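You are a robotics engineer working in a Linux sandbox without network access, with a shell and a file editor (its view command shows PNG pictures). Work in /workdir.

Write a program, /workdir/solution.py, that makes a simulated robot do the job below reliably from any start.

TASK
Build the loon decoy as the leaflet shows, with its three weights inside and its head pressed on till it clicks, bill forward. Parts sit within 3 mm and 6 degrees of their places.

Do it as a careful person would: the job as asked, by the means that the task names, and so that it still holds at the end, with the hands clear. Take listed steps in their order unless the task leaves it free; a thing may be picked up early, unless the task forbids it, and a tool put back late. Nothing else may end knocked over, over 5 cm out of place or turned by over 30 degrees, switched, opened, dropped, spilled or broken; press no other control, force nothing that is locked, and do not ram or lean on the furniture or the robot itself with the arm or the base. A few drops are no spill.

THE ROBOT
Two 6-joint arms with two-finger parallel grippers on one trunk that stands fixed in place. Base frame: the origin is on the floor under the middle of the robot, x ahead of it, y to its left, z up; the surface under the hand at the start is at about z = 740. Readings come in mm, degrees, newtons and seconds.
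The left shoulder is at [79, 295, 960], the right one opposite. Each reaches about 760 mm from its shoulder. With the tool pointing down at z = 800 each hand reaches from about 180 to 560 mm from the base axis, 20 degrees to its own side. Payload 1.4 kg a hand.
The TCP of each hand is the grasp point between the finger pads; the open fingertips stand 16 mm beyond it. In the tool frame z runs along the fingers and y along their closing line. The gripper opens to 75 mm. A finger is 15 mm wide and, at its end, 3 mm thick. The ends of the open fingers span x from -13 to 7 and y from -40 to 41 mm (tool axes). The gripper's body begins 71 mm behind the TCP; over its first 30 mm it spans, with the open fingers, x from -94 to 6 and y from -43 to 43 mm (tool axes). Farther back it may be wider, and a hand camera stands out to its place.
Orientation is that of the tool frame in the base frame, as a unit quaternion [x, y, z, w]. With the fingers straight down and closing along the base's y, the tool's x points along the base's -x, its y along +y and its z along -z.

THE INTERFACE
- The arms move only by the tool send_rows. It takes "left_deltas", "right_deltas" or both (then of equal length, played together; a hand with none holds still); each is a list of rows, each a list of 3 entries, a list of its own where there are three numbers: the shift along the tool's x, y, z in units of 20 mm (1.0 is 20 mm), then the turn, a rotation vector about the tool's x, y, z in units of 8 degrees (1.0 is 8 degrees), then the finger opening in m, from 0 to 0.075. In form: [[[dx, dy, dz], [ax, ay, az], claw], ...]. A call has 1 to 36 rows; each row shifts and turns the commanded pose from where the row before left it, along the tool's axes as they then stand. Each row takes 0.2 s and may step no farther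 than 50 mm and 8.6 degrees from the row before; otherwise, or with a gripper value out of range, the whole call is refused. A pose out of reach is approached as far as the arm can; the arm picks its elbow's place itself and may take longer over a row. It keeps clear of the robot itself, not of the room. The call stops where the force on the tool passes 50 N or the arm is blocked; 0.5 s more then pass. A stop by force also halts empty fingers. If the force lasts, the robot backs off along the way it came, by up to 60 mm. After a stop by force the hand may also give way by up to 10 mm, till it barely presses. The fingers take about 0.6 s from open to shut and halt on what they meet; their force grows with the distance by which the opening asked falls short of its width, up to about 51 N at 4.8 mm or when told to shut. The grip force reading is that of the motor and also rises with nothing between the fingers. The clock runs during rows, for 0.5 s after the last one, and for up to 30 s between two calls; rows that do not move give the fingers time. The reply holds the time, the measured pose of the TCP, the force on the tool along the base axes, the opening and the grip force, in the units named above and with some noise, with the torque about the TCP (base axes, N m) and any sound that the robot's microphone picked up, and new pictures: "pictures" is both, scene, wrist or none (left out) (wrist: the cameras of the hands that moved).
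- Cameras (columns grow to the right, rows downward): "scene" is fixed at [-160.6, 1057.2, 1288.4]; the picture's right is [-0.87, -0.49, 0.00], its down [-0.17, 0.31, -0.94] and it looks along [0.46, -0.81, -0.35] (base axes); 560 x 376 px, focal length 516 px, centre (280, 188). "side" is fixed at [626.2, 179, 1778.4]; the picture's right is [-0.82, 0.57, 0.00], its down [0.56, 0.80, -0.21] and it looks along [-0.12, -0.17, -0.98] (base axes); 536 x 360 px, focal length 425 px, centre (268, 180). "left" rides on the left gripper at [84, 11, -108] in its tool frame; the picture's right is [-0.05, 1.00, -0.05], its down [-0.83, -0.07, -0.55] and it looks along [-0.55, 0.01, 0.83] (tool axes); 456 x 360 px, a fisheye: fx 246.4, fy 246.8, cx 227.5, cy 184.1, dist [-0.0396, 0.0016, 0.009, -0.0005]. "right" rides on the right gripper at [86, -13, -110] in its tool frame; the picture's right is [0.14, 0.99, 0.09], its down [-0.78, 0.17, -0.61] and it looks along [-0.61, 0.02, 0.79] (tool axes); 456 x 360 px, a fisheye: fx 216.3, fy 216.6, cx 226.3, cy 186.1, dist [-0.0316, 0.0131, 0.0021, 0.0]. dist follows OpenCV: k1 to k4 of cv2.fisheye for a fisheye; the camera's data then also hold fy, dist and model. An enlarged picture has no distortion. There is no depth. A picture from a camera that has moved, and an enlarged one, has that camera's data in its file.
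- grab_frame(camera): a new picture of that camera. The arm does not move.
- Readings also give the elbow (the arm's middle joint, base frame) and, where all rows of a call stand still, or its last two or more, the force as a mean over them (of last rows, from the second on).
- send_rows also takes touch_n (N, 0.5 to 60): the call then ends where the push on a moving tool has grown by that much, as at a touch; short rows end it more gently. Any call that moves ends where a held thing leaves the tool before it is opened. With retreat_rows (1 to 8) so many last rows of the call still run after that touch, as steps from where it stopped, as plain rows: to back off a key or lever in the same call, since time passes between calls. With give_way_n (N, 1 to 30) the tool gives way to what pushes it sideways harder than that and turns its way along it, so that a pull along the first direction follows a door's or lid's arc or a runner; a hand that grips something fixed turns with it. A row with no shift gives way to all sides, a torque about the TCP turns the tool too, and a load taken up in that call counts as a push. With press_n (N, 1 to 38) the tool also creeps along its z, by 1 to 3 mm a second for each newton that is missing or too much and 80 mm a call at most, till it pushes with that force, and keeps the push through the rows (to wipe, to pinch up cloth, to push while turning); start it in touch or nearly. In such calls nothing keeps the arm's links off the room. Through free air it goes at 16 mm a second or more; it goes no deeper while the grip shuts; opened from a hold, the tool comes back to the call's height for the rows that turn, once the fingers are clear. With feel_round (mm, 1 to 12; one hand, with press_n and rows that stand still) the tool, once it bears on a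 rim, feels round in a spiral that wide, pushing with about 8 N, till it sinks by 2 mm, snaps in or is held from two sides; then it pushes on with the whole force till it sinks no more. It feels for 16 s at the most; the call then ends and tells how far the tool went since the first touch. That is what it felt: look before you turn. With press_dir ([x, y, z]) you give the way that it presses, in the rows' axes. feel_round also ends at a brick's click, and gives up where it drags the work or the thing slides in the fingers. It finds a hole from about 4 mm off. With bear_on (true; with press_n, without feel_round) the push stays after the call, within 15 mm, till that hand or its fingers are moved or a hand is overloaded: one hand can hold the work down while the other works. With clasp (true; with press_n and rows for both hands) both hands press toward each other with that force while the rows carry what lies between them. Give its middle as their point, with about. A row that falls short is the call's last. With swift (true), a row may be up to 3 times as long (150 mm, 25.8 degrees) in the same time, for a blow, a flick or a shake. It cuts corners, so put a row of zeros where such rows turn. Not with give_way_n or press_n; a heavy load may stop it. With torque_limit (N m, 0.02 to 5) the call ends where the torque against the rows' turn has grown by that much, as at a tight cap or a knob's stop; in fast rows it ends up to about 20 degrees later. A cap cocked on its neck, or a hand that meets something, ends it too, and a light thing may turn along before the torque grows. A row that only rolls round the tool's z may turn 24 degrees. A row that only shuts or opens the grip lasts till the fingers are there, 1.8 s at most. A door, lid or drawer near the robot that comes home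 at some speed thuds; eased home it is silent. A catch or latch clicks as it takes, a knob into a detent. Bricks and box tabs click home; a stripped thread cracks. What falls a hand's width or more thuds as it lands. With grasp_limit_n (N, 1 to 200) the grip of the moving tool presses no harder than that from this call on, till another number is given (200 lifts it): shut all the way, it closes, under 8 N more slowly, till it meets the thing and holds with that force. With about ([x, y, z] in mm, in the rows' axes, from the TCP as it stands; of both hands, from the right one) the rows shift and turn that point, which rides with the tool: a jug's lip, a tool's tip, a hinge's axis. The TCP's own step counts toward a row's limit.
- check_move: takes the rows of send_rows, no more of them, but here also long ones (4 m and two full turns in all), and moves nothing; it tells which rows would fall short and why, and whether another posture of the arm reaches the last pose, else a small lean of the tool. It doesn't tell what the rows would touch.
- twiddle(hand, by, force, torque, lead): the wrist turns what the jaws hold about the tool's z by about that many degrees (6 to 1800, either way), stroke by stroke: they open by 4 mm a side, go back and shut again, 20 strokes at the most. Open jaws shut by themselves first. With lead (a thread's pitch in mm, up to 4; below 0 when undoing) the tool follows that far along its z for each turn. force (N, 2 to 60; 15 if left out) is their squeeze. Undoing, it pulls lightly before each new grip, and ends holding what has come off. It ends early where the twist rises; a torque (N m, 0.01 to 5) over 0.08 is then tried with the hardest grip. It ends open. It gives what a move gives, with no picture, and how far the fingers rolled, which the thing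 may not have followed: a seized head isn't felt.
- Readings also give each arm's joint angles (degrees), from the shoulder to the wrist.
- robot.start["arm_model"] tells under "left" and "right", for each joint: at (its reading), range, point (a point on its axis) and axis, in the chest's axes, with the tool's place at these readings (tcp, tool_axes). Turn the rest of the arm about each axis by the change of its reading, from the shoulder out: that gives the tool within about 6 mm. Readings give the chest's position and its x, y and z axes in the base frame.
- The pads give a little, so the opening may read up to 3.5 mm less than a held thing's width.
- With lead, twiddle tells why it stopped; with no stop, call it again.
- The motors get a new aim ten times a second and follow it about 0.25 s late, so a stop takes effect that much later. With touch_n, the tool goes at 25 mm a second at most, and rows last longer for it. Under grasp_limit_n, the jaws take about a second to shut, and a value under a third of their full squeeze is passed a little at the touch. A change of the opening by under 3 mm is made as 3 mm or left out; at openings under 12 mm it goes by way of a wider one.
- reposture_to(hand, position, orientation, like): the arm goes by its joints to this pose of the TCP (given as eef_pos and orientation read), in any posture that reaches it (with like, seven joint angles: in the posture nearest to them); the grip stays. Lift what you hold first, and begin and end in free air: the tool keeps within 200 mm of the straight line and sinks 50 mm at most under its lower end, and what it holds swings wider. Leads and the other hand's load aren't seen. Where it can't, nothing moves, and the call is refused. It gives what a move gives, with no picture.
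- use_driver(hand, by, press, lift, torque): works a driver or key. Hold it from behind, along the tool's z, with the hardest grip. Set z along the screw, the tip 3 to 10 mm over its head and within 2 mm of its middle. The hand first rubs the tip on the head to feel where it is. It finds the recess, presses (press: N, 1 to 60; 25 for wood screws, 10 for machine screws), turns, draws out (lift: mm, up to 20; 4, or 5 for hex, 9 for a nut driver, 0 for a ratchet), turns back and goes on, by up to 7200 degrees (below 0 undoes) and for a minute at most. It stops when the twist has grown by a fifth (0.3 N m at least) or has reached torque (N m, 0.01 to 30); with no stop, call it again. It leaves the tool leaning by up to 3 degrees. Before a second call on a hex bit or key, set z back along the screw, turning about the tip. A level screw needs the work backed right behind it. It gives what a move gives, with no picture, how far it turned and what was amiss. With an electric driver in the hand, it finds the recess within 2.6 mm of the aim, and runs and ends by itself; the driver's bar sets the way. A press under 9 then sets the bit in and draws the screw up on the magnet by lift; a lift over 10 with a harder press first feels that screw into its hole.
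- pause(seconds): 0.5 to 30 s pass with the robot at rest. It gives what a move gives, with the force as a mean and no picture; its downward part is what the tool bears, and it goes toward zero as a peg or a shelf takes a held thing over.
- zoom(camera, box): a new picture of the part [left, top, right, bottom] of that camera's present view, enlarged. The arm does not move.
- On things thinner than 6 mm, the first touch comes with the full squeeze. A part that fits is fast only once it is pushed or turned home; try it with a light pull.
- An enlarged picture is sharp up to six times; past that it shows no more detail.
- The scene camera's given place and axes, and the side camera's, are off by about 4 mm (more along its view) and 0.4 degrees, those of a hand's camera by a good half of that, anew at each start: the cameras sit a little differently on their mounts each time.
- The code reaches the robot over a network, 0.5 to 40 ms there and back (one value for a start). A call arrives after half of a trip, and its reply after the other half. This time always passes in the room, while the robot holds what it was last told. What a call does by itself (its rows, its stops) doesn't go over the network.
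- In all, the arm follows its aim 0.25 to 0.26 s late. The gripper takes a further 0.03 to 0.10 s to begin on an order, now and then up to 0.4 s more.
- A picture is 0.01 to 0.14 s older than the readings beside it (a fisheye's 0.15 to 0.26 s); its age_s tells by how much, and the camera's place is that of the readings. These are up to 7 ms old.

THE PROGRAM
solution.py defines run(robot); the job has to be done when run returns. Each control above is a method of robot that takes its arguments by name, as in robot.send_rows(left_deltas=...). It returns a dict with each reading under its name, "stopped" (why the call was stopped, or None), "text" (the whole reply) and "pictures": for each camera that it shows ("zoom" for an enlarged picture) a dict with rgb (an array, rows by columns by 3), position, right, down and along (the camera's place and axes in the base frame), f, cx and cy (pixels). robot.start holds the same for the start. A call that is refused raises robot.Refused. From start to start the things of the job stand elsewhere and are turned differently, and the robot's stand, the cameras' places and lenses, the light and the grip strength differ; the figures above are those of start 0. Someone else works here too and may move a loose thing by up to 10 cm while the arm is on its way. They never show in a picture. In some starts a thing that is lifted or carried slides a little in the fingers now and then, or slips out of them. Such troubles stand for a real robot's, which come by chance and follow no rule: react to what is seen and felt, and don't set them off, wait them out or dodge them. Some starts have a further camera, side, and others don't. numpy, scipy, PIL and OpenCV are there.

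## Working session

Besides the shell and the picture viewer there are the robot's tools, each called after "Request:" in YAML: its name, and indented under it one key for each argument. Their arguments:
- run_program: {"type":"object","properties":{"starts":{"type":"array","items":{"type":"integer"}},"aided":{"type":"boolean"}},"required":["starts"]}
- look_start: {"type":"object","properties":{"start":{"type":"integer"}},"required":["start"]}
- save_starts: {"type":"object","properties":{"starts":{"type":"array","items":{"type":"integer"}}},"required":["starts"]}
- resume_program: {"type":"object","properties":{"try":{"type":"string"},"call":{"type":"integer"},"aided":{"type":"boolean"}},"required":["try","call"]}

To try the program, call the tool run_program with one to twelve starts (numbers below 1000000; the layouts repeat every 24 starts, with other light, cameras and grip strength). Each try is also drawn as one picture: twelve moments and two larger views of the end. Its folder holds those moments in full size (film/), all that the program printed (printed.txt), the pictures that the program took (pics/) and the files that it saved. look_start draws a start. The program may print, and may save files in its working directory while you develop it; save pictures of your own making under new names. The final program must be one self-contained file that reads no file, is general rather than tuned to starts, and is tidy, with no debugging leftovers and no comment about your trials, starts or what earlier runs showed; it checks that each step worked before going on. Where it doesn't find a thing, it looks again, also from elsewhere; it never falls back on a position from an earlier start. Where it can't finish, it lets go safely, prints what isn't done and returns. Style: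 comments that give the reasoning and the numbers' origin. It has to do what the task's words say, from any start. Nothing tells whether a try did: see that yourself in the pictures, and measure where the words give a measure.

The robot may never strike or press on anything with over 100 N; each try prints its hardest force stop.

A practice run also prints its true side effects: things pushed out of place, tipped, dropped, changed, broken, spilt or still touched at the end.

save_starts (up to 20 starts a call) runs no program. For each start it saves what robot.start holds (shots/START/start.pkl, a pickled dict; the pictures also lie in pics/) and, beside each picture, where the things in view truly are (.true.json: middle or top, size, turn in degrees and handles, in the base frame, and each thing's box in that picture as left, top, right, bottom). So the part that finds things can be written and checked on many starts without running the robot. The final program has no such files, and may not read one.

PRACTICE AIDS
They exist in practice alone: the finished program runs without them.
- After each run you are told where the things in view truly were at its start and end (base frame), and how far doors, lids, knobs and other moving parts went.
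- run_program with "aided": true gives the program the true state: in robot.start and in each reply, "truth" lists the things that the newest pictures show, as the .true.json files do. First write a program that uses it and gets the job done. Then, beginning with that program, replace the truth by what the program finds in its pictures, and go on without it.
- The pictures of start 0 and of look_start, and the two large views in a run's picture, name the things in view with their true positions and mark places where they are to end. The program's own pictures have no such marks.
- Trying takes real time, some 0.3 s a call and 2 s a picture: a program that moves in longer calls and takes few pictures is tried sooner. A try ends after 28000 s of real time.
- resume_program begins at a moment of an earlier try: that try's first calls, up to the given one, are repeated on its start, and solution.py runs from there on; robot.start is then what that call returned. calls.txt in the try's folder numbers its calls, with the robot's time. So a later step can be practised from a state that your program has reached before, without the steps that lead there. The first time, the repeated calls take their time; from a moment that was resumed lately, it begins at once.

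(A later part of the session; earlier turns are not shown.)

```bash
cd /workdir && cat build.sh && wc -l src/*.py && cat exp/devtail.py
```

```text
#!/bin/bash
# ./build.sh dev -> with instrumentation; ./build.sh -> final
cd /workdir; cat src/[1-9]*.py > solution.py; [ "$1" = dev ] && cat exp/devtail.py >> solution.py; python3 -m py_compile solution.py; wc -l solution.py
  102 src/10_geom.py
  206 src/20_shapes.py
  247 src/30_vision.py
   55 src/40_chain.py
  158 src/50_arm.py
   77 src/55_kit.py
  295 src/60_world.py
  305 src/70_plan.py
  432 src/80_job.py
    8 src/90_run.py
 1885 total


# ---- dev instrumentation (not part of the final program)
import pickle,time,traceback,os
np.set_printoptions(precision=1,suppress=True,linewidth=200)
_LOG=open('log.txt','w'); _N=[0]; _S=dict(view=None,fits=[],calls=0,job=None,truth={})
_print=print
def log(*a): _print(*a,file=_LOG,flush=True)
def _flush():
    v=_S['view']
    if v is None: return
    im=(255*(np.clip(np.float32(v.picture['rgb'])[:,:,::-1],0,255)/255.)**.75).astype(np.uint8); im=cv2.resize(im,None,fx=2,fy=2,interpolation=cv2.INTER_CUBIC)
    for f in dict(_S['fits']).values():
        for p,o in zip(f.trace.uv[f.trace.visible],f.found): cv2.circle(im,tuple((((p+.5)*2-.5)*8).astype(int)),8,(0,255,0) if o>.5 else (0,0,255),-1,cv2.LINE_AA,3)
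    cv2.imwrite(f'k{_N[0]:03d}.jpg',im); _S.update(view=None,fits=[])
def _wrap(cls,name,before=None,after=None):
    f=getattr(cls,name)
    def g(self,*a,**k):
        if before: before(self,*a,**k)
        r=f(self,*a,**k)
        if after: after(self,r,*a,**k)
        return r
    setattr(cls,name,g)
def _new(self,v,*a): _flush(); _N[0]+=1; _S['view']=v; v.n=_N[0]
_wrap(Arm,'look',after=_new); _wrap(Arm,'zoom',after=_new)
def _sg(self,r,world,arm,view,thing,mm=0,*a,**k):
    n='tips' if thing is world.fingertips else thing.kind.name
    if view is _S['view']: _S['fits'].append((id(thing),self))
    log(f'      k{view.n} {n} mm{mm}{"L" if len(a)>1 else ""} sup {self.support:.2f} sh {self.shown:.2f} sur {self.surprise:.1f}',self.step[:3],np.degrees(self.step[3:]))
_wrap(Sighting,'__init__',after=_sg)
def _p(T): return f'{T[:3,3].round()} yaw {np.degrees(np.arctan2(T[1,0],T[0,0])):.0f} tilt {degrees_between(T[:3,2],Z):.0f}'
def _at(): return f'[c{_S["calls"]} cpu{time.process_time():.0f}]'
_wrap(World,'identify',after=lambda s,r,arm,v,t,*a:r and log('    FOUND',t.kind.name,_p(t.pose)))
_wrap(World,'lose',before=lambda s,t:log('    LOSE',t.kind.name))
def _cl(s,r):
    im=np.repeat(np.uint8(255-120*(s.clutter>0))[...,None],3,2)
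    for t in s.known():
        for p in ((apply(t.pose,t.shape.points)-GRID[0,0])/CELL).round().astype(int): cv2.circle(im,(int(p[1]),int(p[0])),0,(255,0,0))
    for t in _S['truth'].values():
        if 'reel' in t['name']: p=((np.array(t['centre'])-GRID[0,0])/CELL).round().astype(int); cv2.circle(im,(int(p[1]),int(p[0])),1,(0,0,255))
    cv2.imwrite('clutter.png',im[::-1,::-1])
_wrap(World,'map_clutter',after=_cl)
_wrap(Job,'__init__',after=lambda s,r,*a:_S.update(job=s))
_wrap(Job,'advance',before=lambda s,k,seat:log('ADVANCE',k.name,_at()))
_wrap(Job,'look_over',before=lambda s,*a:log('  look_over',*a,_at()))
_wrap(Job,'pick',before=lambda s,p,arm,g,tool:log('  pick',arm.side,_p(p.pose),'| tool',_p(tool@DOWN),f'roll {np.degrees(tool[2,1]):.0f} pad',(g@PAD)[:3,3],f'slack {arm.solve(tool)[1]:.0f}',_at()),after=lambda s,r,*a:log('    width',s.arm.width))
_wrap(Job,'set_down',before=lambda s,tool:log('  set_down',_p(tool@s.held().local),'| tool',_p(tool@DOWN),_at()))
_wrap(Job,'put_back',before=lambda s:log('  put_back',_at()))
_wrap(Job,'shove',before=lambda s,p,arm,a,b,T:log('  shove',arm.side,_p(p.pose),'->',_p(T),'| tool',_p(a@DOWN),(b-a)[:3,3],_at()))
_wrap(Job,'insert',before=lambda s,p,seat,tool:log('  insert tool',_p(tool@DOWN),f'slack {s.arm.solve(tool)[1]:.0f}',_at()))
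def _rc(s,r,T,*a):
    p=s.held(); log('    reach',r,(s.arm.pose-T)[:3,3],*(['in hull',(inv(s.decoy.pose)@p.pose)[:3,3]] if p and s.decoy.carrier else []),'F',s.arm.reply[s.arm.side+'_wrist_force'])
_wrap(Job,'reach',after=_rc)
_wrap(Job,'tamp',before=lambda s,p:log('  tamp',p.kind.name,_at()))
_wrap(Job,'misfit',after=lambda s,r,*a:log(f'    misfit {r:.2f}'))
_wrap(Job,'press',before=lambda s,*a:_S.update(pc=_S['calls']),after=lambda s,r,*a:log('  PRESS',[round(r[s.arm.side+'_wrist_force'][2]) if 'heard' not in r['text'] else '*%d'%r[s.arm.side+'_wrist_force'][2] for n,r,t in s.arm.robot.rec[_S['pc']-1:] if n!='zoom']))
_wrap(Job,'tow',before=lambda s,arm,a,b:log('  tow',arm.side,_p(s.decoy.pose),'->',_p(b@inv(a)@s.decoy.pose),'| tool',_p(a@DOWN),_at()))
_wrap(Job,'confirm',after=lambda s,r,p,seat:log('  SEATED',p.kind.name,(p.local-seat)[:3,3],_at()))
_wrap(Setback,'__init__',before=lambda s,*a:log('  SETBACK',*a,_at()))
_wrap(Stuck,'__init__',before=lambda s,*a:log('STUCK',*a,_at()))
class _Done(BaseException): pass
INJ=globals().get('INJ') or {}
_rng=np.random.default_rng(0)
def _inject(s,r,part,arm,*a):
    n=part.kind.name; left=INJ.get('drop',{})
    if left.get(n,0)>0:
        left[n]-=1; P=arm.pose; axis=unit(part.pose[:3,0]*[1,1,0]) if part.kind.period>20 else P[:3,1]; c=apply(part.pose,part.shape.centre)
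        off=np.zeros(3)
        if INJ.get('onto'):
            o=min((t for t in s.world.known(part) if t.shape.radius>60),key=lambda t:norm(t.pose[:3,3]-c))
        for k in range(300):
            if INJ.get('onto'): off=(apply(o.pose,_rng.uniform(-1,1,3)*(o.shape.points.max(0)+[0,10,0]))-c)*[1,1,0]+(30*Z if o is s.decoy else 0*Z)
            ang=_rng.choice([-1,1])*_rng.uniform(*INJ.get('roll',(50,65)))*(1-k/300); T=shift(c+off+Z*_rng.uniform(0,25))@turn(Z,_rng.uniform(-25,25))@turn(axis,ang)@shift(-c)@P
            if arm.solve(between(P,T,np.linspace(0,1,9)))[1].min()>2: break
        else: T=P
        log(f'  INJECT drop {n} roll {ang:.0f}',_at()); arm.move(lifted(P,(T-P)[2,3])); arm.move(T); arm.grip(75); arm.move(shift((T-P)[:3,3]+30*Z)@P); arm.grip(0); s.check(True)
_wrap(Job,'pick',after=_inject)
def _stop(s,k,seat):
    if s.done>=INJ.get('upto',99): raise _Done
_wrap(Job,'advance',before=_stop)
if 'steps' in INJ: _wrap(Job,'survey',after=lambda s,r:STEPS.__setitem__(slice(None),[STEPS[i] for i in INJ['steps']]))
if 'weak' in INJ:
    _press=Job.press; Job.press=lambda s,n:None if s.held() else _press(s,n)
class _Robot:
    def __init__(s,r): s.r=r; s.start={k:v for k,v in r.start.items() if k!='truth'}; s.Refused=r.Refused; s.rec=[]
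    def __getattr__(s,n):
        def f(**k):
            r=getattr(s.r,n)(**k); _S['calls']+=1
            tr=r.pop('truth',None); s.rec.append((n,r,tr))
            for t in tr or []: _S['truth'][t['name'],tuple(t['centre'])]=t
            ex=[l for l in r['text'].split('\n') if not l.startswith(('left','right','chest','time_s')) and 'pic' not in l]
            if n=='send_rows' and ex: log('    !',' | '.join(ex)[:150].replace('the force on the tool changed by as much as was asked','touch').split('; the commanded')[0])
            return r
        return f
_run=run
def print(*a): log('PRINT',*a) if 'again' not in a[0] else 0
def run(robot):
    R=_Robot(robot)
    for t in robot.start.get('truth',[]): _S['truth'][t['name'],tuple(t['centre'])]=t
    try: _run(R)
    except _Done: pass
    except Exception: log('CRASH',traceback.format_exc()); _print('CRASH')
    _flush(); tr={}; j=_S['job']; pickle.dump((R.start,R.rec),open('rec.pkl','wb'))
    for c in ('scene','side'):
        if c not in robot.start['pictures'] or not j.decoy.carrier: continue
        v=View(robot.start['pictures'][c]); p=apply(inv(v.pose),j.decoy.pose[:3,3]+[0,0,55]); u=v.project(p); h=v.scale(p)*np.array([200,150])
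        r=robot.zoom(camera=c,box=np.clip([u-h,u+h],0,v.size).ravel().tolist()); cv2.imwrite(f'end_{c}.jpg',r['pictures']['zoom']['rgb'][:,:,::-1])
        for t in r.get('truth',[]): tr[t['name'],tuple(t['centre'])]=t
    h=[t for t in tr.values() if 'hull' in t['name']]
    if h:
        H=inv(shift([*h[0]['centre'][:2],h[0]['foot_top_z'][0]])@turn(Z,h[0]['yaw']))
        log('TRUTH','; '.join(f"{t['name'].split()[-1][:4]} {apply(H,np.r_[t['centre'][:2],t['foot_top_z'][0]]).round().astype(int)} {(t['yaw']-h[0]['yaw']+180)%360-180:.0f}/{t.get('tilt')}" for t in tr.values() if t['name'].split()[-1] in('wing','weight','tail','back','collar','head')))
        goal={'wing':[(15.6,38.7,40),(15.6,-38.7,40)],'weight':[(-36,0,28),(2,0,28),(40,0,28)],'back':[(2,0,40)],'tail':[(112.3,0,40)],'collar':[(-95,0,40)],'head':[(-127,0,56)]}; bad=[]; worst=0; n=0
        for t in tr.values():
            k=t['name'].split()[-1]
            if k in goal:
                e=norm(apply(H,np.r_[t['centre'][:2],t['foot_top_z'][0]])-np.array(goal[k])).min(); P={'weight':1e-3,'collar':1e-3,'back':180}.get(k,360); a=abs((t['yaw']-h[0]['yaw']+P/2)%P-P/2); tl=t.get('tilt') or 0; n+=1; worst=max(worst,e)
                if e>2.8 or a>5 or (min(tl,180-tl) if P<1 else tl)>5: bad.append(k)
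        snap=any('snap' in r['text'] for _,r,_ in R.rec); v=f"JUDGE {'OK' if not bad and snap else 'FAIL'} {bad} n{n} worst {worst:.1f} snap {snap} done {j.done}"; log(v); _print(v)
    log('END done',j.done,_at(),'pics',_N[0])
```

```bash
cd /workdir && cat src/80_job.py src/90_run.py
```

```text
# ---------------------------------------------------------------------------
# The job.
# ---------------------------------------------------------------------------
PARK = np.array([-75.0, 0, 100, 70, 90, 0])  # joint angles with the hand high and out to its side
LOOKOUTS = ((400, -50), (610, -80), (600, -380), (340, -380), (610, 230), (450, 400),
            (340, 230))
GUARD = 14  # N; a move that meets this much has touched something. Friction alone reads up to 10.
CLICK = 44  # N; a push fit needs up to 32, friction adds to that, and the robot stops at 50


class Stuck(Exception):
    """The job can't go on."""


def lifted(T, mm):
    return shift(mm * Z) @ T


class Job:
    def __init__(self, robot):
        self.world = World(robot)
        self.decoy, self.table = self.world.decoy, self.world.table
        self.arm = self.world.arms[1]  # the arm at work; the other one is parked
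        self.done = 0

    def held(self):
        return next((thing for thing in self.world.things if thing.carrier is self.arm), None)

    # Moves ------------------------------------------------------------------

    def check(self, arrived):
        """Raises a setback if a move was stopped, or if the load has left the fingers."""
        part = self.held()
        if part and self.arm.width < 8:
            self.world.lose(part)
            raise Setback(f"the {part.kind.name} slipped out of the fingers")
        if not arrived:
            raise Setback(self.arm.reply["stopped"])

    def travel(self, arm, T):
        """Goes up as far as needed, swings over and comes down to T."""
        part = self.held() if arm is self.arm else None
        room, points = Room(self.world, self.world.known(part)), hand_points(max(arm.width, arm.opening))
        if part:
            points = np.vstack([points, apply(part.local, part.shape.points)])
        ways = []
        for height in room.floor + np.arange(60, 270, 20):
            ends = [lifted(end, max(height - end[2, 3], 0)) for end in (arm.pose, T)]
            (first, last), slack = arm.solve(np.array(ends))
            path = np.linspace(first, last, int(np.abs(last - first).max() / 4) + 2)
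            swept = placed(arm.pose_at(np.linspace(first, last, 2 * len(path))), points)
            cost = (10 * (20 - room.clearance(swept).min()) + 5 * room.intrusion(swept).max()
                    + 10 * max(room.floor + 20 - swept[..., 2].min(), 0)
                    + 0.3 * height + 50 * max(1 - slack.min(), 0))
            ways.append((cost, ends, path))
        _, (up, over), path = min(ways, key=lambda way: way[0])
        if up[2, 3] > arm.pose[2, 3] + 2:
            self.check(arm.move(up))
        self.check(arm.follow(path[1:]))
        self.check(arm.move(T))

    def use(self, arm):
        """Makes arm the one at work and gets the other one out of its way."""
        for other in self.world.arms:
            if other is not arm:
                self.park(other)
        self.arm = arm

    def park(self, arm):
        if np.abs(arm.joints - PARK).max() > 5:
            self.travel(arm, arm.pose_at(np.r_[arm.joints[0], PARK[1:]]))
            self.check(arm.follow(np.linspace(arm.joints, PARK, 22)[1:]))

    def reach(self, T, mm=2.5):
        """Goes slowly toward T until it is within mm. False if something is in the way."""
        arm = self.arm
        way, force = unit((T - arm.pose)[:3, 3]), arm.force
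        for share in (1, 0.7, 0.7, 0.6, 0.6):
            before = arm.pose
            arrived = arm.move(between(before, T, share), 5, touch_n=GUARD)
            self.check(True)
            # A stop may be the joints' friction, so it only counts if the tool gets no farther.
            stopped = not arrived and norm((arm.pose - before)[:3, 3]) < 1.5
            left = (T - arm.pose)[:3, 3]
            if norm(left) < mm or stopped or dot(force - arm.force, way) > 0.6 * GUARD:
                break
        return dot(left, way) < 5

    # Looking ------------------------------------------------------------------

    def hover_over(self, spot, distance, yaw, slant=0):
        """Aims a hand's camera down at a spot of the table, with about this yaw and slant."""
        yaws, lean, toward = np.array(list(itertools.product(
            range(-120, 121, 30), range(0, 46, 9), range(0, 360, 30))), float).T
        # The spot is put well off the tool's z, where the fingers and their load don't hide it.
        aside = 35 * (self.held() is not None) * (-1) ** (toward // 30)
        sights = (self.table.pose @ shift([*spot[:2], 0]) @ turn(Z, toward) @ turn(Y, lean)
                  @ shift(distance * Z) @ turn(Z, yaws - toward) @ turn(X, aside) @ turn(Y, 20) @ DOWN)
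        ways = []
        for arm in [self.arm] if self.held() else self.world.arms:
            tools = sights @ shift(-arm.camera[:3, 3])
            able = (arm.solve(tools)[1] > 5) & (tools[:, 2, 3] > self.table.pose[2, 3] + 165)
            cost = (np.abs(lean - slant) + 0.25 * np.abs(yaws - yaw) + 10 * (arm is not self.arm)
                    + 1000 * ~able)
            ways.append((cost.min(), arm, tools[cost.argmin()]))
        cost, arm, tool = min(ways, key=lambda way: way[0])
        if cost < 1000:
            self.use(arm)
            self.travel(arm, tool)
            arm.grip(0)

    def look_over(self, spot, distance, yaw, any_way_up):
        self.hover_over(spot, distance, yaw)
        self.world.search(self.arm, any_way_up)

    def survey(self):
        for arm in self.world.arms:
            self.world.calibrate(arm, arm.look())
        for spot in LOOKOUTS:
            self.look_over(spot, 410, 0, False)
        self.find(HULL)
        self.world.things = [t for t in self.world.things if t.carrier or t.kind is not DOWEL]
        self.world.map_clutter()

    def find(self, kind):
        """A part of this kind. A lost one is sought where it was, then all over from other sides."""
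        parts = [thing for thing in self.world.things if thing.kind is kind]
        near = [(part.last_place, distance, yaw, True) for distance, yaw in ((400, 90), (330, -90))
                for part in parts if part.last_place is not None]
        all_over = [(spot, distance, yaw, True)
                    for distance, yaw in ((350, -70), (330, 70)) for spot in LOOKOUTS]
        for lookout in near + all_over + [None]:
            found = [part for part in parts if part.carrier]
            if found:
                return self.held() if self.held() in found else found[0]
            if lookout:
                self.look_over(*lookout)
        raise Stuck(f"the {kind.name} is nowhere to be seen")

    def sight(self, view, thing):
        if not self.world.track(self.arm, view, thing):
            self.world.lose(thing)
            raise Setback(f"the {thing.kind.name} isn't where it was")

    def sight_held(self, view):
        """Finds how the part sits in the fingers; it may have slid or swung since the last look."""
        arm, part = self.arm, self.held()
        self.check(True)
        if not self.world.track_held(arm, view, part) and self.world.visible(arm, view, part, 0.3):
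            self.put_back()
            raise Setback(f"the {part.kind.name} isn't properly in the fingers")

    # Handling -------------------------------------------------------------------

    def approach(self, part, tool):
        """Brings the hand down to a pose that was planned at a part, steering by the part."""
        arm, relative = self.arm, inv(part.pose) @ tool
        self.travel(arm, lifted(tool, HOVER))
        view = arm.look()
        if arm.width > 20:
            self.world.calibrate(arm, view)
        self.world.glance(arm, view, but=part)
        for height in (35, 28):
            self.sight(view or arm.look(), part)
            step = step_between(tool, part.pose @ relative, np.zeros(3))
            if norm(step[:3]) > 12 or norm(step[3:]) > np.radians(10):
                raise Setback(f"the {part.kind.name} lies otherwise than planned for")
            view, tool = None, part.pose @ relative
            arm.settle(lifted(tool, height), 3 if height > 30 else 1)
        if not self.reach(tool, 1.5):
            part.tried.append(tool)
            self.world.lose(part)
            raise Setback(f"the fingers met something on their way to the {part.kind.name}")

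    def pick(self, part, arm, grasp, tool):
        self.use(arm)
        width = min(part.kind.width, np.ptp(part.shape.points @ grasp[:3, 1]))
        room = Room(self.world, self.world.known())
        arm.opening = max(np.arange(width + 8, min(width + 27, 75), 3.0), key=lambda opening:
                          room.clearance(apply(tool, hand_points(opening))).min() + 0.02 * opening)
        self.approach(part, tool)
        part.tried.append(arm.pose)
        askew = degrees_between(tool[:3, 1], (part.pose @ part.kind.alike @ grasp)[:, :3, 1]).min() > 4
        arm.grip(0)
        if askew and arm.width > width + 0.5:
            arm.grip(arm.width + 5)
            arm.grip(0)
        if not width - 6 < arm.width < width + 7:
            arm.grip(width + 14)
            self.world.lose(part)
            raise Setback(f"the fingers missed the {part.kind.name}")
        part.put(arm, inv(grasp), 2, 5 if askew else 2)
        self.check(arm.move(lifted(arm.pose, HOVER), 12))
        self.sight_held(arm.look())

    def release(self, spare):
        self.arm.grip(self.arm.width + spare)
        self.arm.grip(self.arm.opening)

    def withdraw(self, part):
        """Takes the open fingers away from a part without catching on it."""
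        arm = self.arm
        step = way_out(part.kind, part.pose, arm.pose)
        if step.any():
            self.check(arm.move(shift(step) @ arm.pose, 9))
        self.check(arm.move(lifted(arm.pose, 55), 9))

    def set_down(self, tool):
        """Lowers the held part on to the table at about this pose of the tool, and lets it go."""
        arm, part = self.arm, self.held()
        lowest = apply(inv(self.table.pose) @ tool @ part.local, part.shape.points)[:, 2].min()
        self.check(arm.move(lifted(tool, 20 - lowest)))
        tipping = abs(tool[2, 1]) > 0.6
        self.reach(lifted(tool, -lowest + (3 if tipping else -0.5)))
        self.release(9 if tipping else 24 if part.kind is HEAD else 14)
        self.world.lay(part, part.pose, 12 if tipping else 5, 6)
        self.withdraw(part)

    def put_back(self):
        arm, part = self.arm, self.held()
        self.travel(arm, lifted(part.tried[-1], HOVER))
        self.reach(part.tried[-1])
        self.release(14)
        self.world.lose(part)
        arm.move(lifted(arm.pose, HOVER), 10)

    def shove(self, part, arm, first, last, after):
        """Pushes a part along the table with the shut fingers."""
        self.use(arm)
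        arm.opening = 0.0
        self.approach(part, first)
        self.reach(last @ inv(first) @ arm.pose)
        self.check(arm.move(shift(6 * unit((first - last)[:3, 3])) @ arm.pose))
        self.world.lay(part, after, 0, 0)
        self.world.lose(part)  # where it ended is only a guess
        self.check(arm.move(lifted(arm.pose, HOVER), 12))

    def tow(self, arm, first, last):
        """Draws the decoy along the table by its neck peg."""
        self.use(arm)
        arm.opening = 34.0
        self.approach(self.decoy, first)
        arm.grip(0)
        before = arm.pose
        arm.move(last @ inv(first) @ before, 5, touch_n=2 * GUARD)
        self.world.lay(self.decoy, arm.pose @ inv(before) @ self.decoy.pose, 10, 8)
        self.release(22)
        self.check(arm.move(lifted(arm.pose, HOVER), 10))
        self.sight(arm.look(), self.decoy)

    def insert(self, part, seat, tool):
        """Steers the held part over its seat, with both in one picture, and lowers it in."""
        arm, kind, decoy = self.arm, part.kind, self.decoy
        planned = inv(decoy.pose) @ tool @ part.local
        seat = min(seat @ kind.alike, key=lambda T: np.abs(T - planned)[:3, :3].sum())
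        early = (planned - seat)[2, 3]

        def aim(height, beyond=0):
            step = height * Z + beyond * unit(tool[:3, 0] * [1, 1, 0])
            return shift(step) @ decoy.pose @ seat @ inv(part.local)

        def height():
            return (inv(decoy.pose) @ part.pose - seat)[2, 3]

        self.travel(arm, aim(kind.entry + 35))
        arm.clicked = False
        for beyond in (0, 0, 3, -3):  # the camera errs most along its line of sight
            for gap in (12, 5, 4, 4):
                view = arm.look()
                self.sight_held(view)
                self.sight(view, decoy)
                if norm((aim(early) - tool)[:3, 3]) > 25 or arm.solve(aim(0))[1] < 0:
                    raise Setback("the way to the seat has changed")
                miss = norm((aim(height(), beyond) - arm.pose)[:3, 3])
                arm.settle(aim(kind.entry + gap, beyond))
                if gap < 12 and miss < 1.2:
                    break
            self.reach(aim(early - 1.5, beyond))
            decoy.doubt(1.5 * FLAT[0], FLAT[1])
            if height() < kind.entry - 5:
                view = arm.look()
                self.world.track(arm, view, decoy)
                self.world.track_held(arm, view, part)
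                off = inv(decoy.pose @ seat) @ part.pose
                if height() < kind.entry - 4 and degrees_between(off[:3, 2], Z) < 12:
                    return seat
            lowest = arm.pose
            self.check(arm.move(lifted(lowest, kind.entry + 12 - height()), 6))
            if not self.world.track(arm, arm.look(), decoy):
                self.reach(lowest)  # the decoy has come up too, so the part is on its peg after all
                return seat
        self.put_back()
        raise Setback(f"the {kind.name} doesn't go on to its seat")

    def press(self, newtons):
        """Presses down on the decoy till it clicks. The soft arm adds about 1 N for each mm asked."""
        arm, decoy, start, asked = self.arm, self.decoy, self.arm.pose, 0
        goal, relative = start, inv(decoy.pose) @ start
        while not arm.clicked and arm.force[2] < newtons and asked < 2 * newtons:
            if norm((arm.pose - goal)[:2, 3]) > 2:  # the hand gave way and may have turned the decoy
                decoy.doubt(2 * FLAT[0], 1.5 * FLAT[1])
                self.world.track(arm, arm.look(), decoy)
                goal = pose((decoy.pose @ relative)[:3, :3], arm.pose[:3, 3])
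            above = between(arm.pose, lifted(goal, (arm.pose - goal)[2, 3]), 0.6)
            if not arm.move(lifted(above, -4)):
                return  # after a stop, the robot eases off by itself
            asked += 4
        arm.move(lifted(arm.pose, max(asked - (start - arm.pose)[2, 3], 0)), 5)

    def tamp(self, part):
        """Presses on the top of a part on the decoy with the shut fingers."""
        arm, middle = self.arm, part.pose[:3, 3]
        top = shift([*middle[:2], apply(part.pose, part.shape.points)[:, 2].max()])
        tools = top @ np.array([tool for tool, _ in pinches([0], [14], range(0, 360, 30))])
        cost = Room(self.world, self.world.known()).rate(arm, tools, 0)
        if np.isfinite(cost.min()):
            tool, arm.opening = tools[cost.argmin()], 0.0
            self.approach(self.decoy, tool)
            self.reach(lifted(tool, -12))
            self.press(CLICK if part.kind is HEAD else GUARD)
            self.check(arm.move(lifted(tool, HOVER)))

    def misfit(self, part, seat):
        """How far off its seat a new picture shows a part; 1 is the task's 3 mm or 6 degrees."""
        arm, view = self.arm, self.arm.look()
        part.put(self.decoy, seat, (1, 1, 3), 3)
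        if not (self.world.track(arm, view, self.decoy) and self.world.track(arm, view, part, 10)):
            return np.inf
        step = step_between(seat, part.local, part.shape.centre)
        return max(norm(step[:3]) / 3, np.degrees(norm(step[3:])) / 6)

    def confirm(self, part, seat):
        """Lets go of the part, sees that it sits in its place, and counts it to the decoy."""
        arm, decoy, kind = self.arm, self.decoy, part.kind
        self.release(20 if kind is HEAD else 8)
        part.put(decoy, seat, 0, 0)
        self.withdraw(part)
        for _ in range(2):
            if kind is HEAD and not arm.clicked:
                self.tamp(part)
        least = self.misfit(part, seat)
        for yaw in (0, 80, -80, 40):
            if least > 1:
                if yaw < 0:
                    self.tamp(part)
                self.hover_over(part.pose[:3, 3], 300, yaw, 27)
                least = min(least, self.misfit(part, seat))
        if least > 3:
            self.world.lose(part)
            raise Setback(f"the {kind.name} doesn't sit in its place")
        if kind is HEAD and not arm.clicked:
            raise Stuck("the head doesn't click")
        if least > 1:
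            print(f"The {kind.name} may sit a little off its place.")
        decoy.shape += part.shape.moved(seat)
        self.world.things.remove(part)

    # The steps ------------------------------------------------------------------

    def free(self, part, seat, shove):
        """Shoves a part that no hand can take or, if that looks poor, tows the decoy away from it."""
        tow = (not shove or shove[0] > 0.7 * HOPELESS) and plan_tow(self.world, part, seat, 90)
        if tow:
            self.tow(*tow)
        elif shove:
            self.shove(part, *shove[1:])
        else:
            raise Stuck(f"no hand can get at the {part.kind.name}")

    def advance(self, kind, seat):
        """Brings a part one stage nearer to its seat. True once it is there."""
        while self.world.missed:
            thing = self.world.missed.pop()
            if not thing.carrier:
                self.look_over(thing.last_place, 340, 0, True)
        self.find(HULL)
        part = self.find(kind)
        self.find(HULL)
        plan = Plan(self.world, part, seat)
        if part is not self.held():
            tow = plan.onward.min() > 60 and plan_tow(self.world, part, seat, 0)
            if tow:
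                self.tow(*tow)
                return False
            pick = plan.pick()
            if not pick:
                self.free(part, seat, plan.shove())
                return False
            self.pick(part, *pick)
        if not self.decoy.carrier:
            return False
        to_seat, tool = plan.place(self.arm)
        if tool is None:
            self.put_back()
        elif to_seat:
            seat = self.insert(part, seat, tool)
            if kind is HEAD:
                self.press(CLICK)
            self.confirm(part, seat)
            return True
        else:
            self.travel(self.arm, lifted(tool, HOVER))
            self.sight_held(self.arm.look())
            self.set_down(tool)
        return False

    def back_off(self):
        """Gets the hand up and away from whatever it was doing."""
        arm = self.arm
        arm.move(lifted(arm.pose, max(self.table.pose[2, 3] + 130 - arm.pose[2, 3], 10)), 10)

    def build(self):
        self.survey()
        for kind, seat in STEPS:
            for _ in range(12):
                try:
                    if self.advance(kind, shift(seat)):
                        break
                except Setback as setback:
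                    print(f"Trying again: {setback}")
                    self.back_off()
            else:
                raise Stuck(f"the {kind.name} could not be fitted")
            self.done += 1

    def finish(self):
        if self.held():
            self.put_back()
        self.back_off()
        self.park(self.arm)


def run(robot):
    job = Job(robot)
    try:
        job.build()
    except (Stuck, Setback, robot.Refused) as reason:
        left = ", ".join(kind.name for kind, _ in STEPS[job.done:])
        print(f"Not finished: {reason}. Still to fit: {left}.")
    job.finish()
```

```bash
cd /workdir && cat src/55_kit.py src/60_world.py
```

```text
# ---------------------------------------------------------------------------
# The kit: how each part may lie, where it belongs and how it can be held.
# ---------------------------------------------------------------------------
DOWN = turn(Y, 180)  # the tool pointing down, with its camera toward -x
PAD = shift([0, 0, 10])  # the middle of the pads' ends in the tool's frame
ROUND = 15  # the period that stands for a round part with two equal ends


def lying(shape, up):
    """The pose of a shape that lies on the origin with this direction of its own up."""
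    up = unit(up)
    T = turn(unit(np.cross(up, Z) + 1e-9 * X), degrees_between(up, Z))
    points = apply(T, shape.points)
    low, high = points.min(0), points.max(0)
    return shift(-np.r_[(low + high)[:2] / 2, low[2]]) @ T


def pinches(xs, zs, yaws=(0, 180), tilts=range(-25, 56, 5), frame=np.eye(4)):
    """Tool poses in a part's frame with the pads at (x, 0, z) of frame, and how awkward each is.

    A tilt lowers the camera's side. A grasp is best deep and in the middle.
    """
    x, z, yaw, tilt = np.array(list(itertools.product(xs, zs, yaws, tilts)), float).T
    tools = inv(frame) @ shift(np.c_[x, 0 * x, z]) @ turn(Z, yaw) @ turn(Y, -tilt) @ DOWN @ inv(PAD)
    return list(zip(tools, 0.2 * np.abs(x - x.mean()) + 2 * (z - z.min())))


class Kind:
    """A kind of part.

    ups lists its directions that may be up when it lies free, the usual one first; it looks the
    same after a turn by period degrees. It is width mm thick where it is held, and meets its peg
    or well entry mm above its seat. When it has fallen over, it is held at these xs from its
    middle, this deep under its top.
    """

    def __init__(self, name, ups, period, width=0, entry=0, grasps=(), xs=(), depths=()):
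        self.name, self.shape = name, SHAPES[name]
        self.rests = [lying(self.shape, up) for up in ups]
        self.period, self.width, self.entry = period, width, entry
        for up, depth in zip(ups[1:], depths):
            rest = lying(self.shape, np.round(up))
            top = apply(rest, self.shape.points)[:, 2].max()
            grasps = grasps + pinches(rest[0, 0] * np.array(xs), [top - depth], frame=rest)
        self.grasps, self.awkward = (np.array([grasp[i] for grasp in grasps]) for i in (0, 1))
        self.checked = self.shape.solids[0].tone == CHECKED
        self.dark = self.checked or self.shape.solids[0].tone == DARK
        self.alike = turn(Z, np.arange(0, 360, period))
        if period == ROUND:
            over = shift(2 * self.shape.centre) @ turn(X, 180)
            self.alike = np.concatenate([self.alike, over @ self.alike])


HULL = Kind("hull", [Z], 360)
WINGS = [Kind(name, [Z, side * Y, -Z - 0.22 * side * Y, -side * Y], 360, 32, 18,
              pinches((-40, -25, -10, 5), (9.5, 12.5)), (-30, -12, 6), (14, 10, 12))
         for name, side in (("wing+", 1), ("wing-", -1))]
WEIGHT = Kind("weight", [Z, X], ROUND, 22, WELL_DEPTH,
              pinches([0], (18, 21.5), [0], range(-60, 66, 5)))
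TAIL = Kind("tail", [Z, Y, -Y, [-0.06, 0, -1], X], 360, 38.7, 18,
            pinches((-22, -12, -2), (10, 13, 16)), [-13], (14, 14, 11, 40))
BACK = Kind("back", [Z, Y, -Z], 180, 41.4, 25,
            pinches((-30, -15, 0, 15, 30), (30, 32.5), [0]), (-19, 19), (19, 18))
COLLAR = Kind("collar", [Z, X], ROUND, 44, 36, pinches([0], (9.5, 12.5), [0], range(-60, 66, 5)))
HEAD = Kind("head", [[0.215, 0.976, 0.035], [0.215, -0.976, 0.035], Z], 360, 38, 20,
            pinches([0], [16]) + pinches([0], [11], (78, 68, -68, -78), range(-110, -34, 5))
            + pinches([0], [11], (-102, 102), range(85, 136, 5)))
# Four dowels of another kit stand on end near the wings. The least touch would topple them.
DOWEL = Kind("dowel", [Z], ROUND)

# The leaflet's steps after the hull, with each part's seat in the hull's frame.
STEPS = ([(WINGS[0], (14.6, 39.1, DECK)), (WINGS[1], (14.6, -39.1, DECK))]
         + [(WEIGHT, (x, 0, DECK - WELL_DEPTH)) for x in WELLS]
         + [(TAIL, (110.6, 0, DECK)), (BACK, (2, 0, DECK)), (COLLAR, (NECK, 0, DECK)),
            (HEAD, (NECK, 0, DECK + 16))])


# ---------------------------------------------------------------------------
# The things on the table, and how they are found and followed.
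# ---------------------------------------------------------------------------
class Table:
    def __init__(self, estimate):
        self.estimate, self.slots = estimate, estimate.add(740, [7])

    @property
    def pose(self):
        return shift(Z * self.estimate.x[self.slots])


class Thing:
    """A part. Its pose is told from its carrier: table, arm or decoy; None while it is lost."""

    def __init__(self, kind, estimate):
        self.kind, self.shape, self.estimate = kind, kind.shape, estimate
        self.slots, self.carrier, self.last_place = estimate.add(0, np.zeros(6)), None, None
        self.tried = []  # the tool's poses where the fingers have gone for it

    def put(self, carrier, T, mm, degrees):
        self.carrier, self.nominal, self.last_view = carrier, T, None
        self.estimate.reset(self.slots, 0, np.zeros(6))
        self.doubt(mm, degrees)

    def doubt(self, mm, degrees):
        self.estimate.covariance[self.slots, self.slots] += sigmas_of(mm, degrees) ** 2

    @property
    def local(self):
        moved, turned = np.split(self.estimate.x[self.slots], 2)
        return pose(rot(np.radians(turned)) @ self.nominal[:3, :3], self.nominal[:3, 3] + moved)

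    @property
    def pose(self):
        return self.carrier.pose @ self.local


class Sighting(Fit):
    """A fit of a thing in a picture from an arm's hand, up to mm from where it is expected.

    moved holds the mm and degrees by which the thing may have been disturbed since it was seen.
    """

    def __init__(self, world, arm, view, thing, mm=0, turns=(0,), moved=(0, 0)):
        def predict():
            return inv(arm.pose @ arm.camera) @ thing.pose

        self.estimate, self.thing, self.moved = world.estimate, thing, moved
        shape, mean = thing.shape, predict()
        slots = np.unique(np.r_[arm.slots, thing.slots, thing.carrier.slots, world.table.slots])
        self.slopes = self.estimate.slopes(predict, slots, shape.centre)
        extra = self.slopes[:, thing.slots] * sigmas_of(*moved)
        # A shape's size is known to a percent or two, and so is the distance that it tells.
        farther = max(0.006, 0.3 / shape.radius) * (inv(mean)[:3, 3] - shape.centre)
        extra = np.c_[extra, np.r_[farther, 0, 0, 0]]
        self.prior = (self.slopes @ self.estimate.covariance @ self.slopes.T + extra @ extra.T
                      + spread(0.3, 0.25))
        others, guess = world.others(arm, thing), mean
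        if mm:
            # A held thing swings about the fingers' closing line, any other about the upright.
            axis = thing.local[1, :3] if thing.carrier is arm else thing.pose[2, :3]
            guesses = mean @ shift(shape.centre) @ turn(axis, np.array(turns)) @ shift(-shape.centre)
            guess = slide(view, shape, guesses, mm, others)[0][1]
        super().__init__(view, shape, guess, (mean, self.prior), others,
                         max(5 if mm else 3, 6 / view.scale(apply(guess, shape.centre))))
        self.step = step_between(mean, self.pose, shape.centre)
        self.surprise = np.sqrt(self.step @ np.linalg.solve(self.prior, self.step))

    def accept(self):
        self.thing.doubt(*self.moved)
        self.estimate.update(self.slopes, self.prior, self.step, self.weight)


# The share of a thing's edges that shows when it is clearly or only faintly there.
CLEAR, FAINT = 0.78, 0.53

# A grid over all of the table that the arms reach.
CELL = 5.0
GRID = np.moveaxis(np.mgrid[120:860:CELL, -760:700:CELL, 0:1], 0, -1)[:, :, 0]
FLAT = np.array([1, 1, 0.005]), np.array([0.03, 0.03, 1])  # how a thing on the table can be off
SLID = (10, 1, 10), (3, 14, 3)  # the mm and degrees by which a part may slide between the pads


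def scan_table(view, table, hiding):
    """Which cells of the grid a picture shows, and which of them haven't the colour of the wood."""
    points = apply(table, GRID)
    valid = view.shows(points) & (view.sample(view.cover(hiding), points) == 0)
    valid &= dot(unit(points), table[:3, 2]) < -0.5
    wood = valid & np.all(np.abs(GRID[..., :2] - (420, -50)) < (230, 450), axis=-1)
    if wood.sum() < 300:
        return np.zeros((2,) + valid.shape, bool)
    red, green, blue = np.moveaxis(view.sample(view.rgb, points) + 8, -1, 0)
    dark, cool, pale = (c - np.median(c[wood]) for c in (-np.log(red), green / red, blue / red))
    return valid, valid & ((dark > 0.9) | (cool > 0.18) | (pale > 0.19))


def try_rests(view, thing, spot, rests, mm, others=()):
    """The best few matches of a thing that lies in each of these ways within mm of a spot."""
    slid = []
    for rest in rests:
        period = thing.kind.period if abs(rest[2, 2]) > 0.9 else 360
        yaws = np.arange(0, period, 10 if thing.shape.radius > 70 else 15)
        slid += slide(view, thing.shape, spot @ turn(Z, yaws) @ rest, mm, others)[:3]
    return slid


class World:
    def __init__(self, robot):
        self.estimate = Estimate()
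        self.table = Table(self.estimate)
        self.arms = [Arm(robot, side, self.estimate) for side in ("left", "right")]
        self.decoy = Thing(HULL, self.estimate)
        self.things = [self.decoy] + [Thing(kind, self.estimate) for kind, _ in STEPS]
        self.things += [Thing(DOWEL, self.estimate) for _ in range(4)]
        self.fingertips = Thing(HULL, self.estimate)
        self.overviews, self.missed = [], []
        self.clutter = np.full(GRID.shape[:2], -99.0)

    def known(self, but=None):
        return [thing for thing in self.things if thing.carrier and thing is not but]

    def others(self, arm, but=None):
        """The hand and the known things, as (shape, pose in the frame of the hand's camera)."""
        eye = inv(arm.pose @ arm.camera)
        hand = [] if but is self.fingertips else [(fingers(round(arm.width)), inv(arm.camera))]
        return hand + [(STAND, eye)] + [(thing.shape, eye @ thing.pose) for thing in self.known(but)]

    def blobs(self, view, eye, foreign, kind):
        """Places amid bare table that are darker or paler than their surroundings, as kind is."""
        points = apply(eye, GRID + apply(kind.rests[0], kind.shape.centre) * Z)
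        red, _, blue = np.moveaxis(np.log(view.sample(view.rgb, points) + 8), -1, 0)
        sign = -cv2.erode(red, np.ones((3, 3))) if kind.dark else blue - red
        size = min(kind.shape.radius / 3, 14 if kind.dark else 35) / CELL
        blob = ndimage.gaussian_filter(sign, size) - ndimage.gaussian_filter(sign, 2.5 * size)
        steep = dot(unit(points), eye[:3, 2]) < -0.6
        top = (blob == ndimage.maximum_filter(blob, 7)) & view.shows(points) & steep
        top &= blob > (0.06 if kind.dark else 0.02)
        top &= ndimage.uniform_filter(1.0 * foreign, int((2 * kind.shape.radius + 50) / CELL)) < 0.6
        return GRID[top][np.argsort(-blob[top])][:int(3 + 400 / kind.shape.radius)]

    def candidates(self, arm, view, thing, rests):
        """Poses at different places where a lost thing may be lying, the likeliest first."""
        kind, shape = thing.kind, thing.shape
        others, eye = self.others(arm), inv(arm.pose @ arm.camera) @ self.table.pose
        bare, slid, fits = view.without(others), [], []
        for place in self.blobs(bare, eye, scan_table(view, eye, others)[1], kind):
            slid += try_rests(bare, thing, eye @ shift(place), rests, min(shape.radius * 0.7, 55))
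        for score, T in best_first(slid)[:8 * len(rests)]:
            if score > 0.2:
                loose = spread([20, 20, 12], [2, 2, 10], (inv(T) @ eye)[:3, :3])
                fit = Fit(view, shape, T, (T, loose), others, 6)
                fits.append(((score + fit.support) / 2 * (fit.shown > 0.5), fit.pose))
        poses = []
        for score, T in best_first(fits):
            if score > 0.45 and all(norm(apply(T - P, shape.centre)) > shape.radius for P in poses):
                poses.append(T)
        return poses

    def search(self, arm, any_way_up):
        """Looks for the lost things in a picture from where the hand is, the biggest first."""
        view = arm.look()
        self.overviews.append((arm, arm.joints, view))
        self.glance(arm, view, 45)
        lost = [thing for thing in self.things if not thing.carrier]
        for kind in sorted({thing.kind for thing in lost}, key=lambda k: (-k.shape.radius, k.name)):
            wanted = [thing for thing in lost if thing.kind is kind]
            shape, rests = wanted[0].shape, kind.rests[:None if any_way_up else 1]
            for T in self.candidates(arm, view, wanted[0], rests)[:len(wanted) + 2]:
                if wanted:
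                    close_up = arm.zoom(view, apply(T, shape.points))
                    if self.identify(arm, close_up, wanted[0], T, rests):
                        wanted.pop(0)

    def lay(self, thing, T, mm, degrees, sight=Z):
        """Takes a thing to lie on the table, about as in T but moved along a line of sight."""
        T = inv(self.table.pose) @ T
        T, rest = max(itertools.product(T @ thing.kind.alike, thing.kind.rests),
                      key=lambda pair: dot(pair[0][2, :3], pair[1][2, :3]))
        flat = turn(Z, np.degrees(rotvec(T[:3, :3] @ rest[:3, :3].T)[2])) @ rest
        way = apply(T, thing.shape.centre) - apply(flat, thing.shape.centre)
        thing.put(self.table, shift(way - sight * way[2] / sight[2]) @ flat,
                  mm * FLAT[0], degrees * FLAT[1])
        if rest[2, 2] < 0.9:  # on a rounded side it may lean a little
            thing.doubt((0, 0, 0.7), (2, 2, 0))

    def identify(self, arm, view, thing, T, rests):
        """Takes a candidate for the thing if an enlarged picture shows it lying one of these ways."""
        camera, centre = arm.pose @ arm.camera, thing.shape.centre

        def sighting(guess):
            self.lay(thing, camera @ guess, 50, 10, camera[:3, :3] @ apply(guess, centre))
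            seen = Sighting(self, arm, view, thing, 6)
            return seen.support * (seen.shown > 0.5 and seen.surprise < 4.5), seen

        spot = inv(camera) @ self.table.pose @ shift(apply(camera @ T, centre) * [1, 1, 0])
        slid = try_rests(view, thing, spot, rests, 15, self.others(arm))
        guesses = [T] + [guess for _, guess in best_first(slid)[:2 * len(rests)]]
        support, seen = sighting(max(guesses, key=lambda guess: sighting(guess)[0]))
        if support > CLEAR - 0.12 * (thing is self.decoy):
            seen.accept()
        else:
            thing.carrier = None
        return bool(thing.carrier)

    def match(self, arm, view, thing, mm):
        """The best sighting of a known thing near its place, with a score."""
        held = thing.carrier is arm
        turns = range(-40, 41, 5) if held else range(-24, 25, 4)
        moved = SLID if held else (15 * FLAT[0], 12 * FLAT[1])
        # It is where it was, or the arm is further off than thought, or it has moved. The less
        # likely cases have to fit better, all the more if the fingers leave few edges to fit.
        best, score = None, 0
        for case, handicap in (((), 0), ((mm, turns), 0.03), ((mm, turns, moved), 0.1)):
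            if score < CLEAR:
                seen = Sighting(self, arm, view, thing, *case)
                handicap *= 1.3 / max(seen.shown, 0.1) if held else 1
                if seen.support - handicap > score and seen.surprise < 5:
                    best, score = seen, seen.support - handicap
        return best, score

    def track(self, arm, view, thing, mm=25, closely=True):
        """Corrects a known thing's pose by a picture. False if it isn't seen near its place."""
        best, score = self.match(arm, view, thing, mm)
        points = apply(inv(arm.pose @ arm.camera) @ thing.pose, thing.shape.points)
        small = view.shows(points).all() and np.ptp(view.project(points), axis=0).max() < 170
        if closely and small and score < CLEAR:
            best, score = max((best, score), self.match(arm, arm.zoom(view, points), thing, 15),
                              key=lambda pair: pair[1])
        if score > FAINT:
            best.accept()
        return score > FAINT

    def track_held(self, arm, view, thing):
        """As track. A held thing's pose is fitted anew only if the picture shows a change."""
        if thing.last_view and thing.kind.checked:
            eye = inv(arm.camera)
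            inside = cv2.erode(view.cover([(thing.shape, eye @ thing.local)]), np.ones((13, 13)))
            inside = inside > view.cover([(fingers(round(arm.width)), eye)])
            likeness = dot(*(unit(v.pattern[inside]) for v in (view, thing.last_view)))
            if likeness > 0.7:
                return True
            if likeness < 0.45:
                thing.doubt(*SLID)
        elif thing.last_view:
            seen = Sighting(self, arm, view, thing)
            if seen.support > CLEAR - 0.1 and seen.surprise < 3:
                return True
        thing.doubt((1, 0.3, 1), (0.5, 2, 0.5))
        thing.last_view = view
        return self.track(arm, view, thing, 20)

    def visible(self, arm, view, thing, share, samples=10):
        """Whether a picture ought to show this share of a thing's edges, and so many samples."""
        T = inv(arm.pose @ arm.camera) @ thing.pose
        if not view.shows(apply(T, thing.shape.centre)):
            return False
        trace = Trace(view, thing.shape, T, self.others(arm, thing))
        return trace.visible.sum() > max(share * trace.whole, samples)

    def glance(self, arm, view, mm=25, but=None):
        """Follows the things that lie in plain view, and notes those that have gone."""
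        for thing in self.known(but):
            distance = norm(apply(inv(arm.pose @ arm.camera) @ thing.pose, thing.shape.centre))
            if thing.carrier is self.table and distance < 520 and self.visible(arm, view, thing, 0.7, 45):
                near = distance < 280 and thing.kind is not DOWEL
                if not self.track(arm, view, thing, mm, near) and near:
                    self.lose(thing)

    def lose(self, thing):
        thing.last_place, thing.carrier = thing.pose[:3, 3], None
        self.missed.append(thing)

    def calibrate(self, arm, view):
        """Finds the camera's true place on the hand from the fingers in its picture."""
        self.fingertips.shape = fingers(round(arm.width, 1))
        self.fingertips.put(arm, np.eye(4), 0.3, 0)
        seen = Sighting(self, arm, view, self.fingertips, 8)
        if seen.support > 0.75 and seen.shown > 0.5:
            seen.accept()

    def map_clutter(self):
        """Maps how far (mm) each place lies inside what is neither bare table nor a known part."""
        odd, seen = np.zeros((2,) + GRID.shape[:2])
        for arm, joints, view in self.overviews:
            eye = inv(arm.pose_at(joints) @ arm.camera)
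            hiding = [(fingers(0), inv(arm.camera)), (STAND, eye)]
            hiding += [(thing.shape, eye @ thing.pose) for thing in self.known()]
            valid, foreign = scan_table(view, eye @ self.table.pose, hiding)
            odd, seen = odd + foreign, seen + valid
        filled = ndimage.binary_opening((odd > 0) & (2 * odd >= seen), np.ones((2, 2)))
        self.clutter = CELL * (ndimage.distance_transform_edt(filled)
                               - ndimage.distance_transform_edt(~filled))
```

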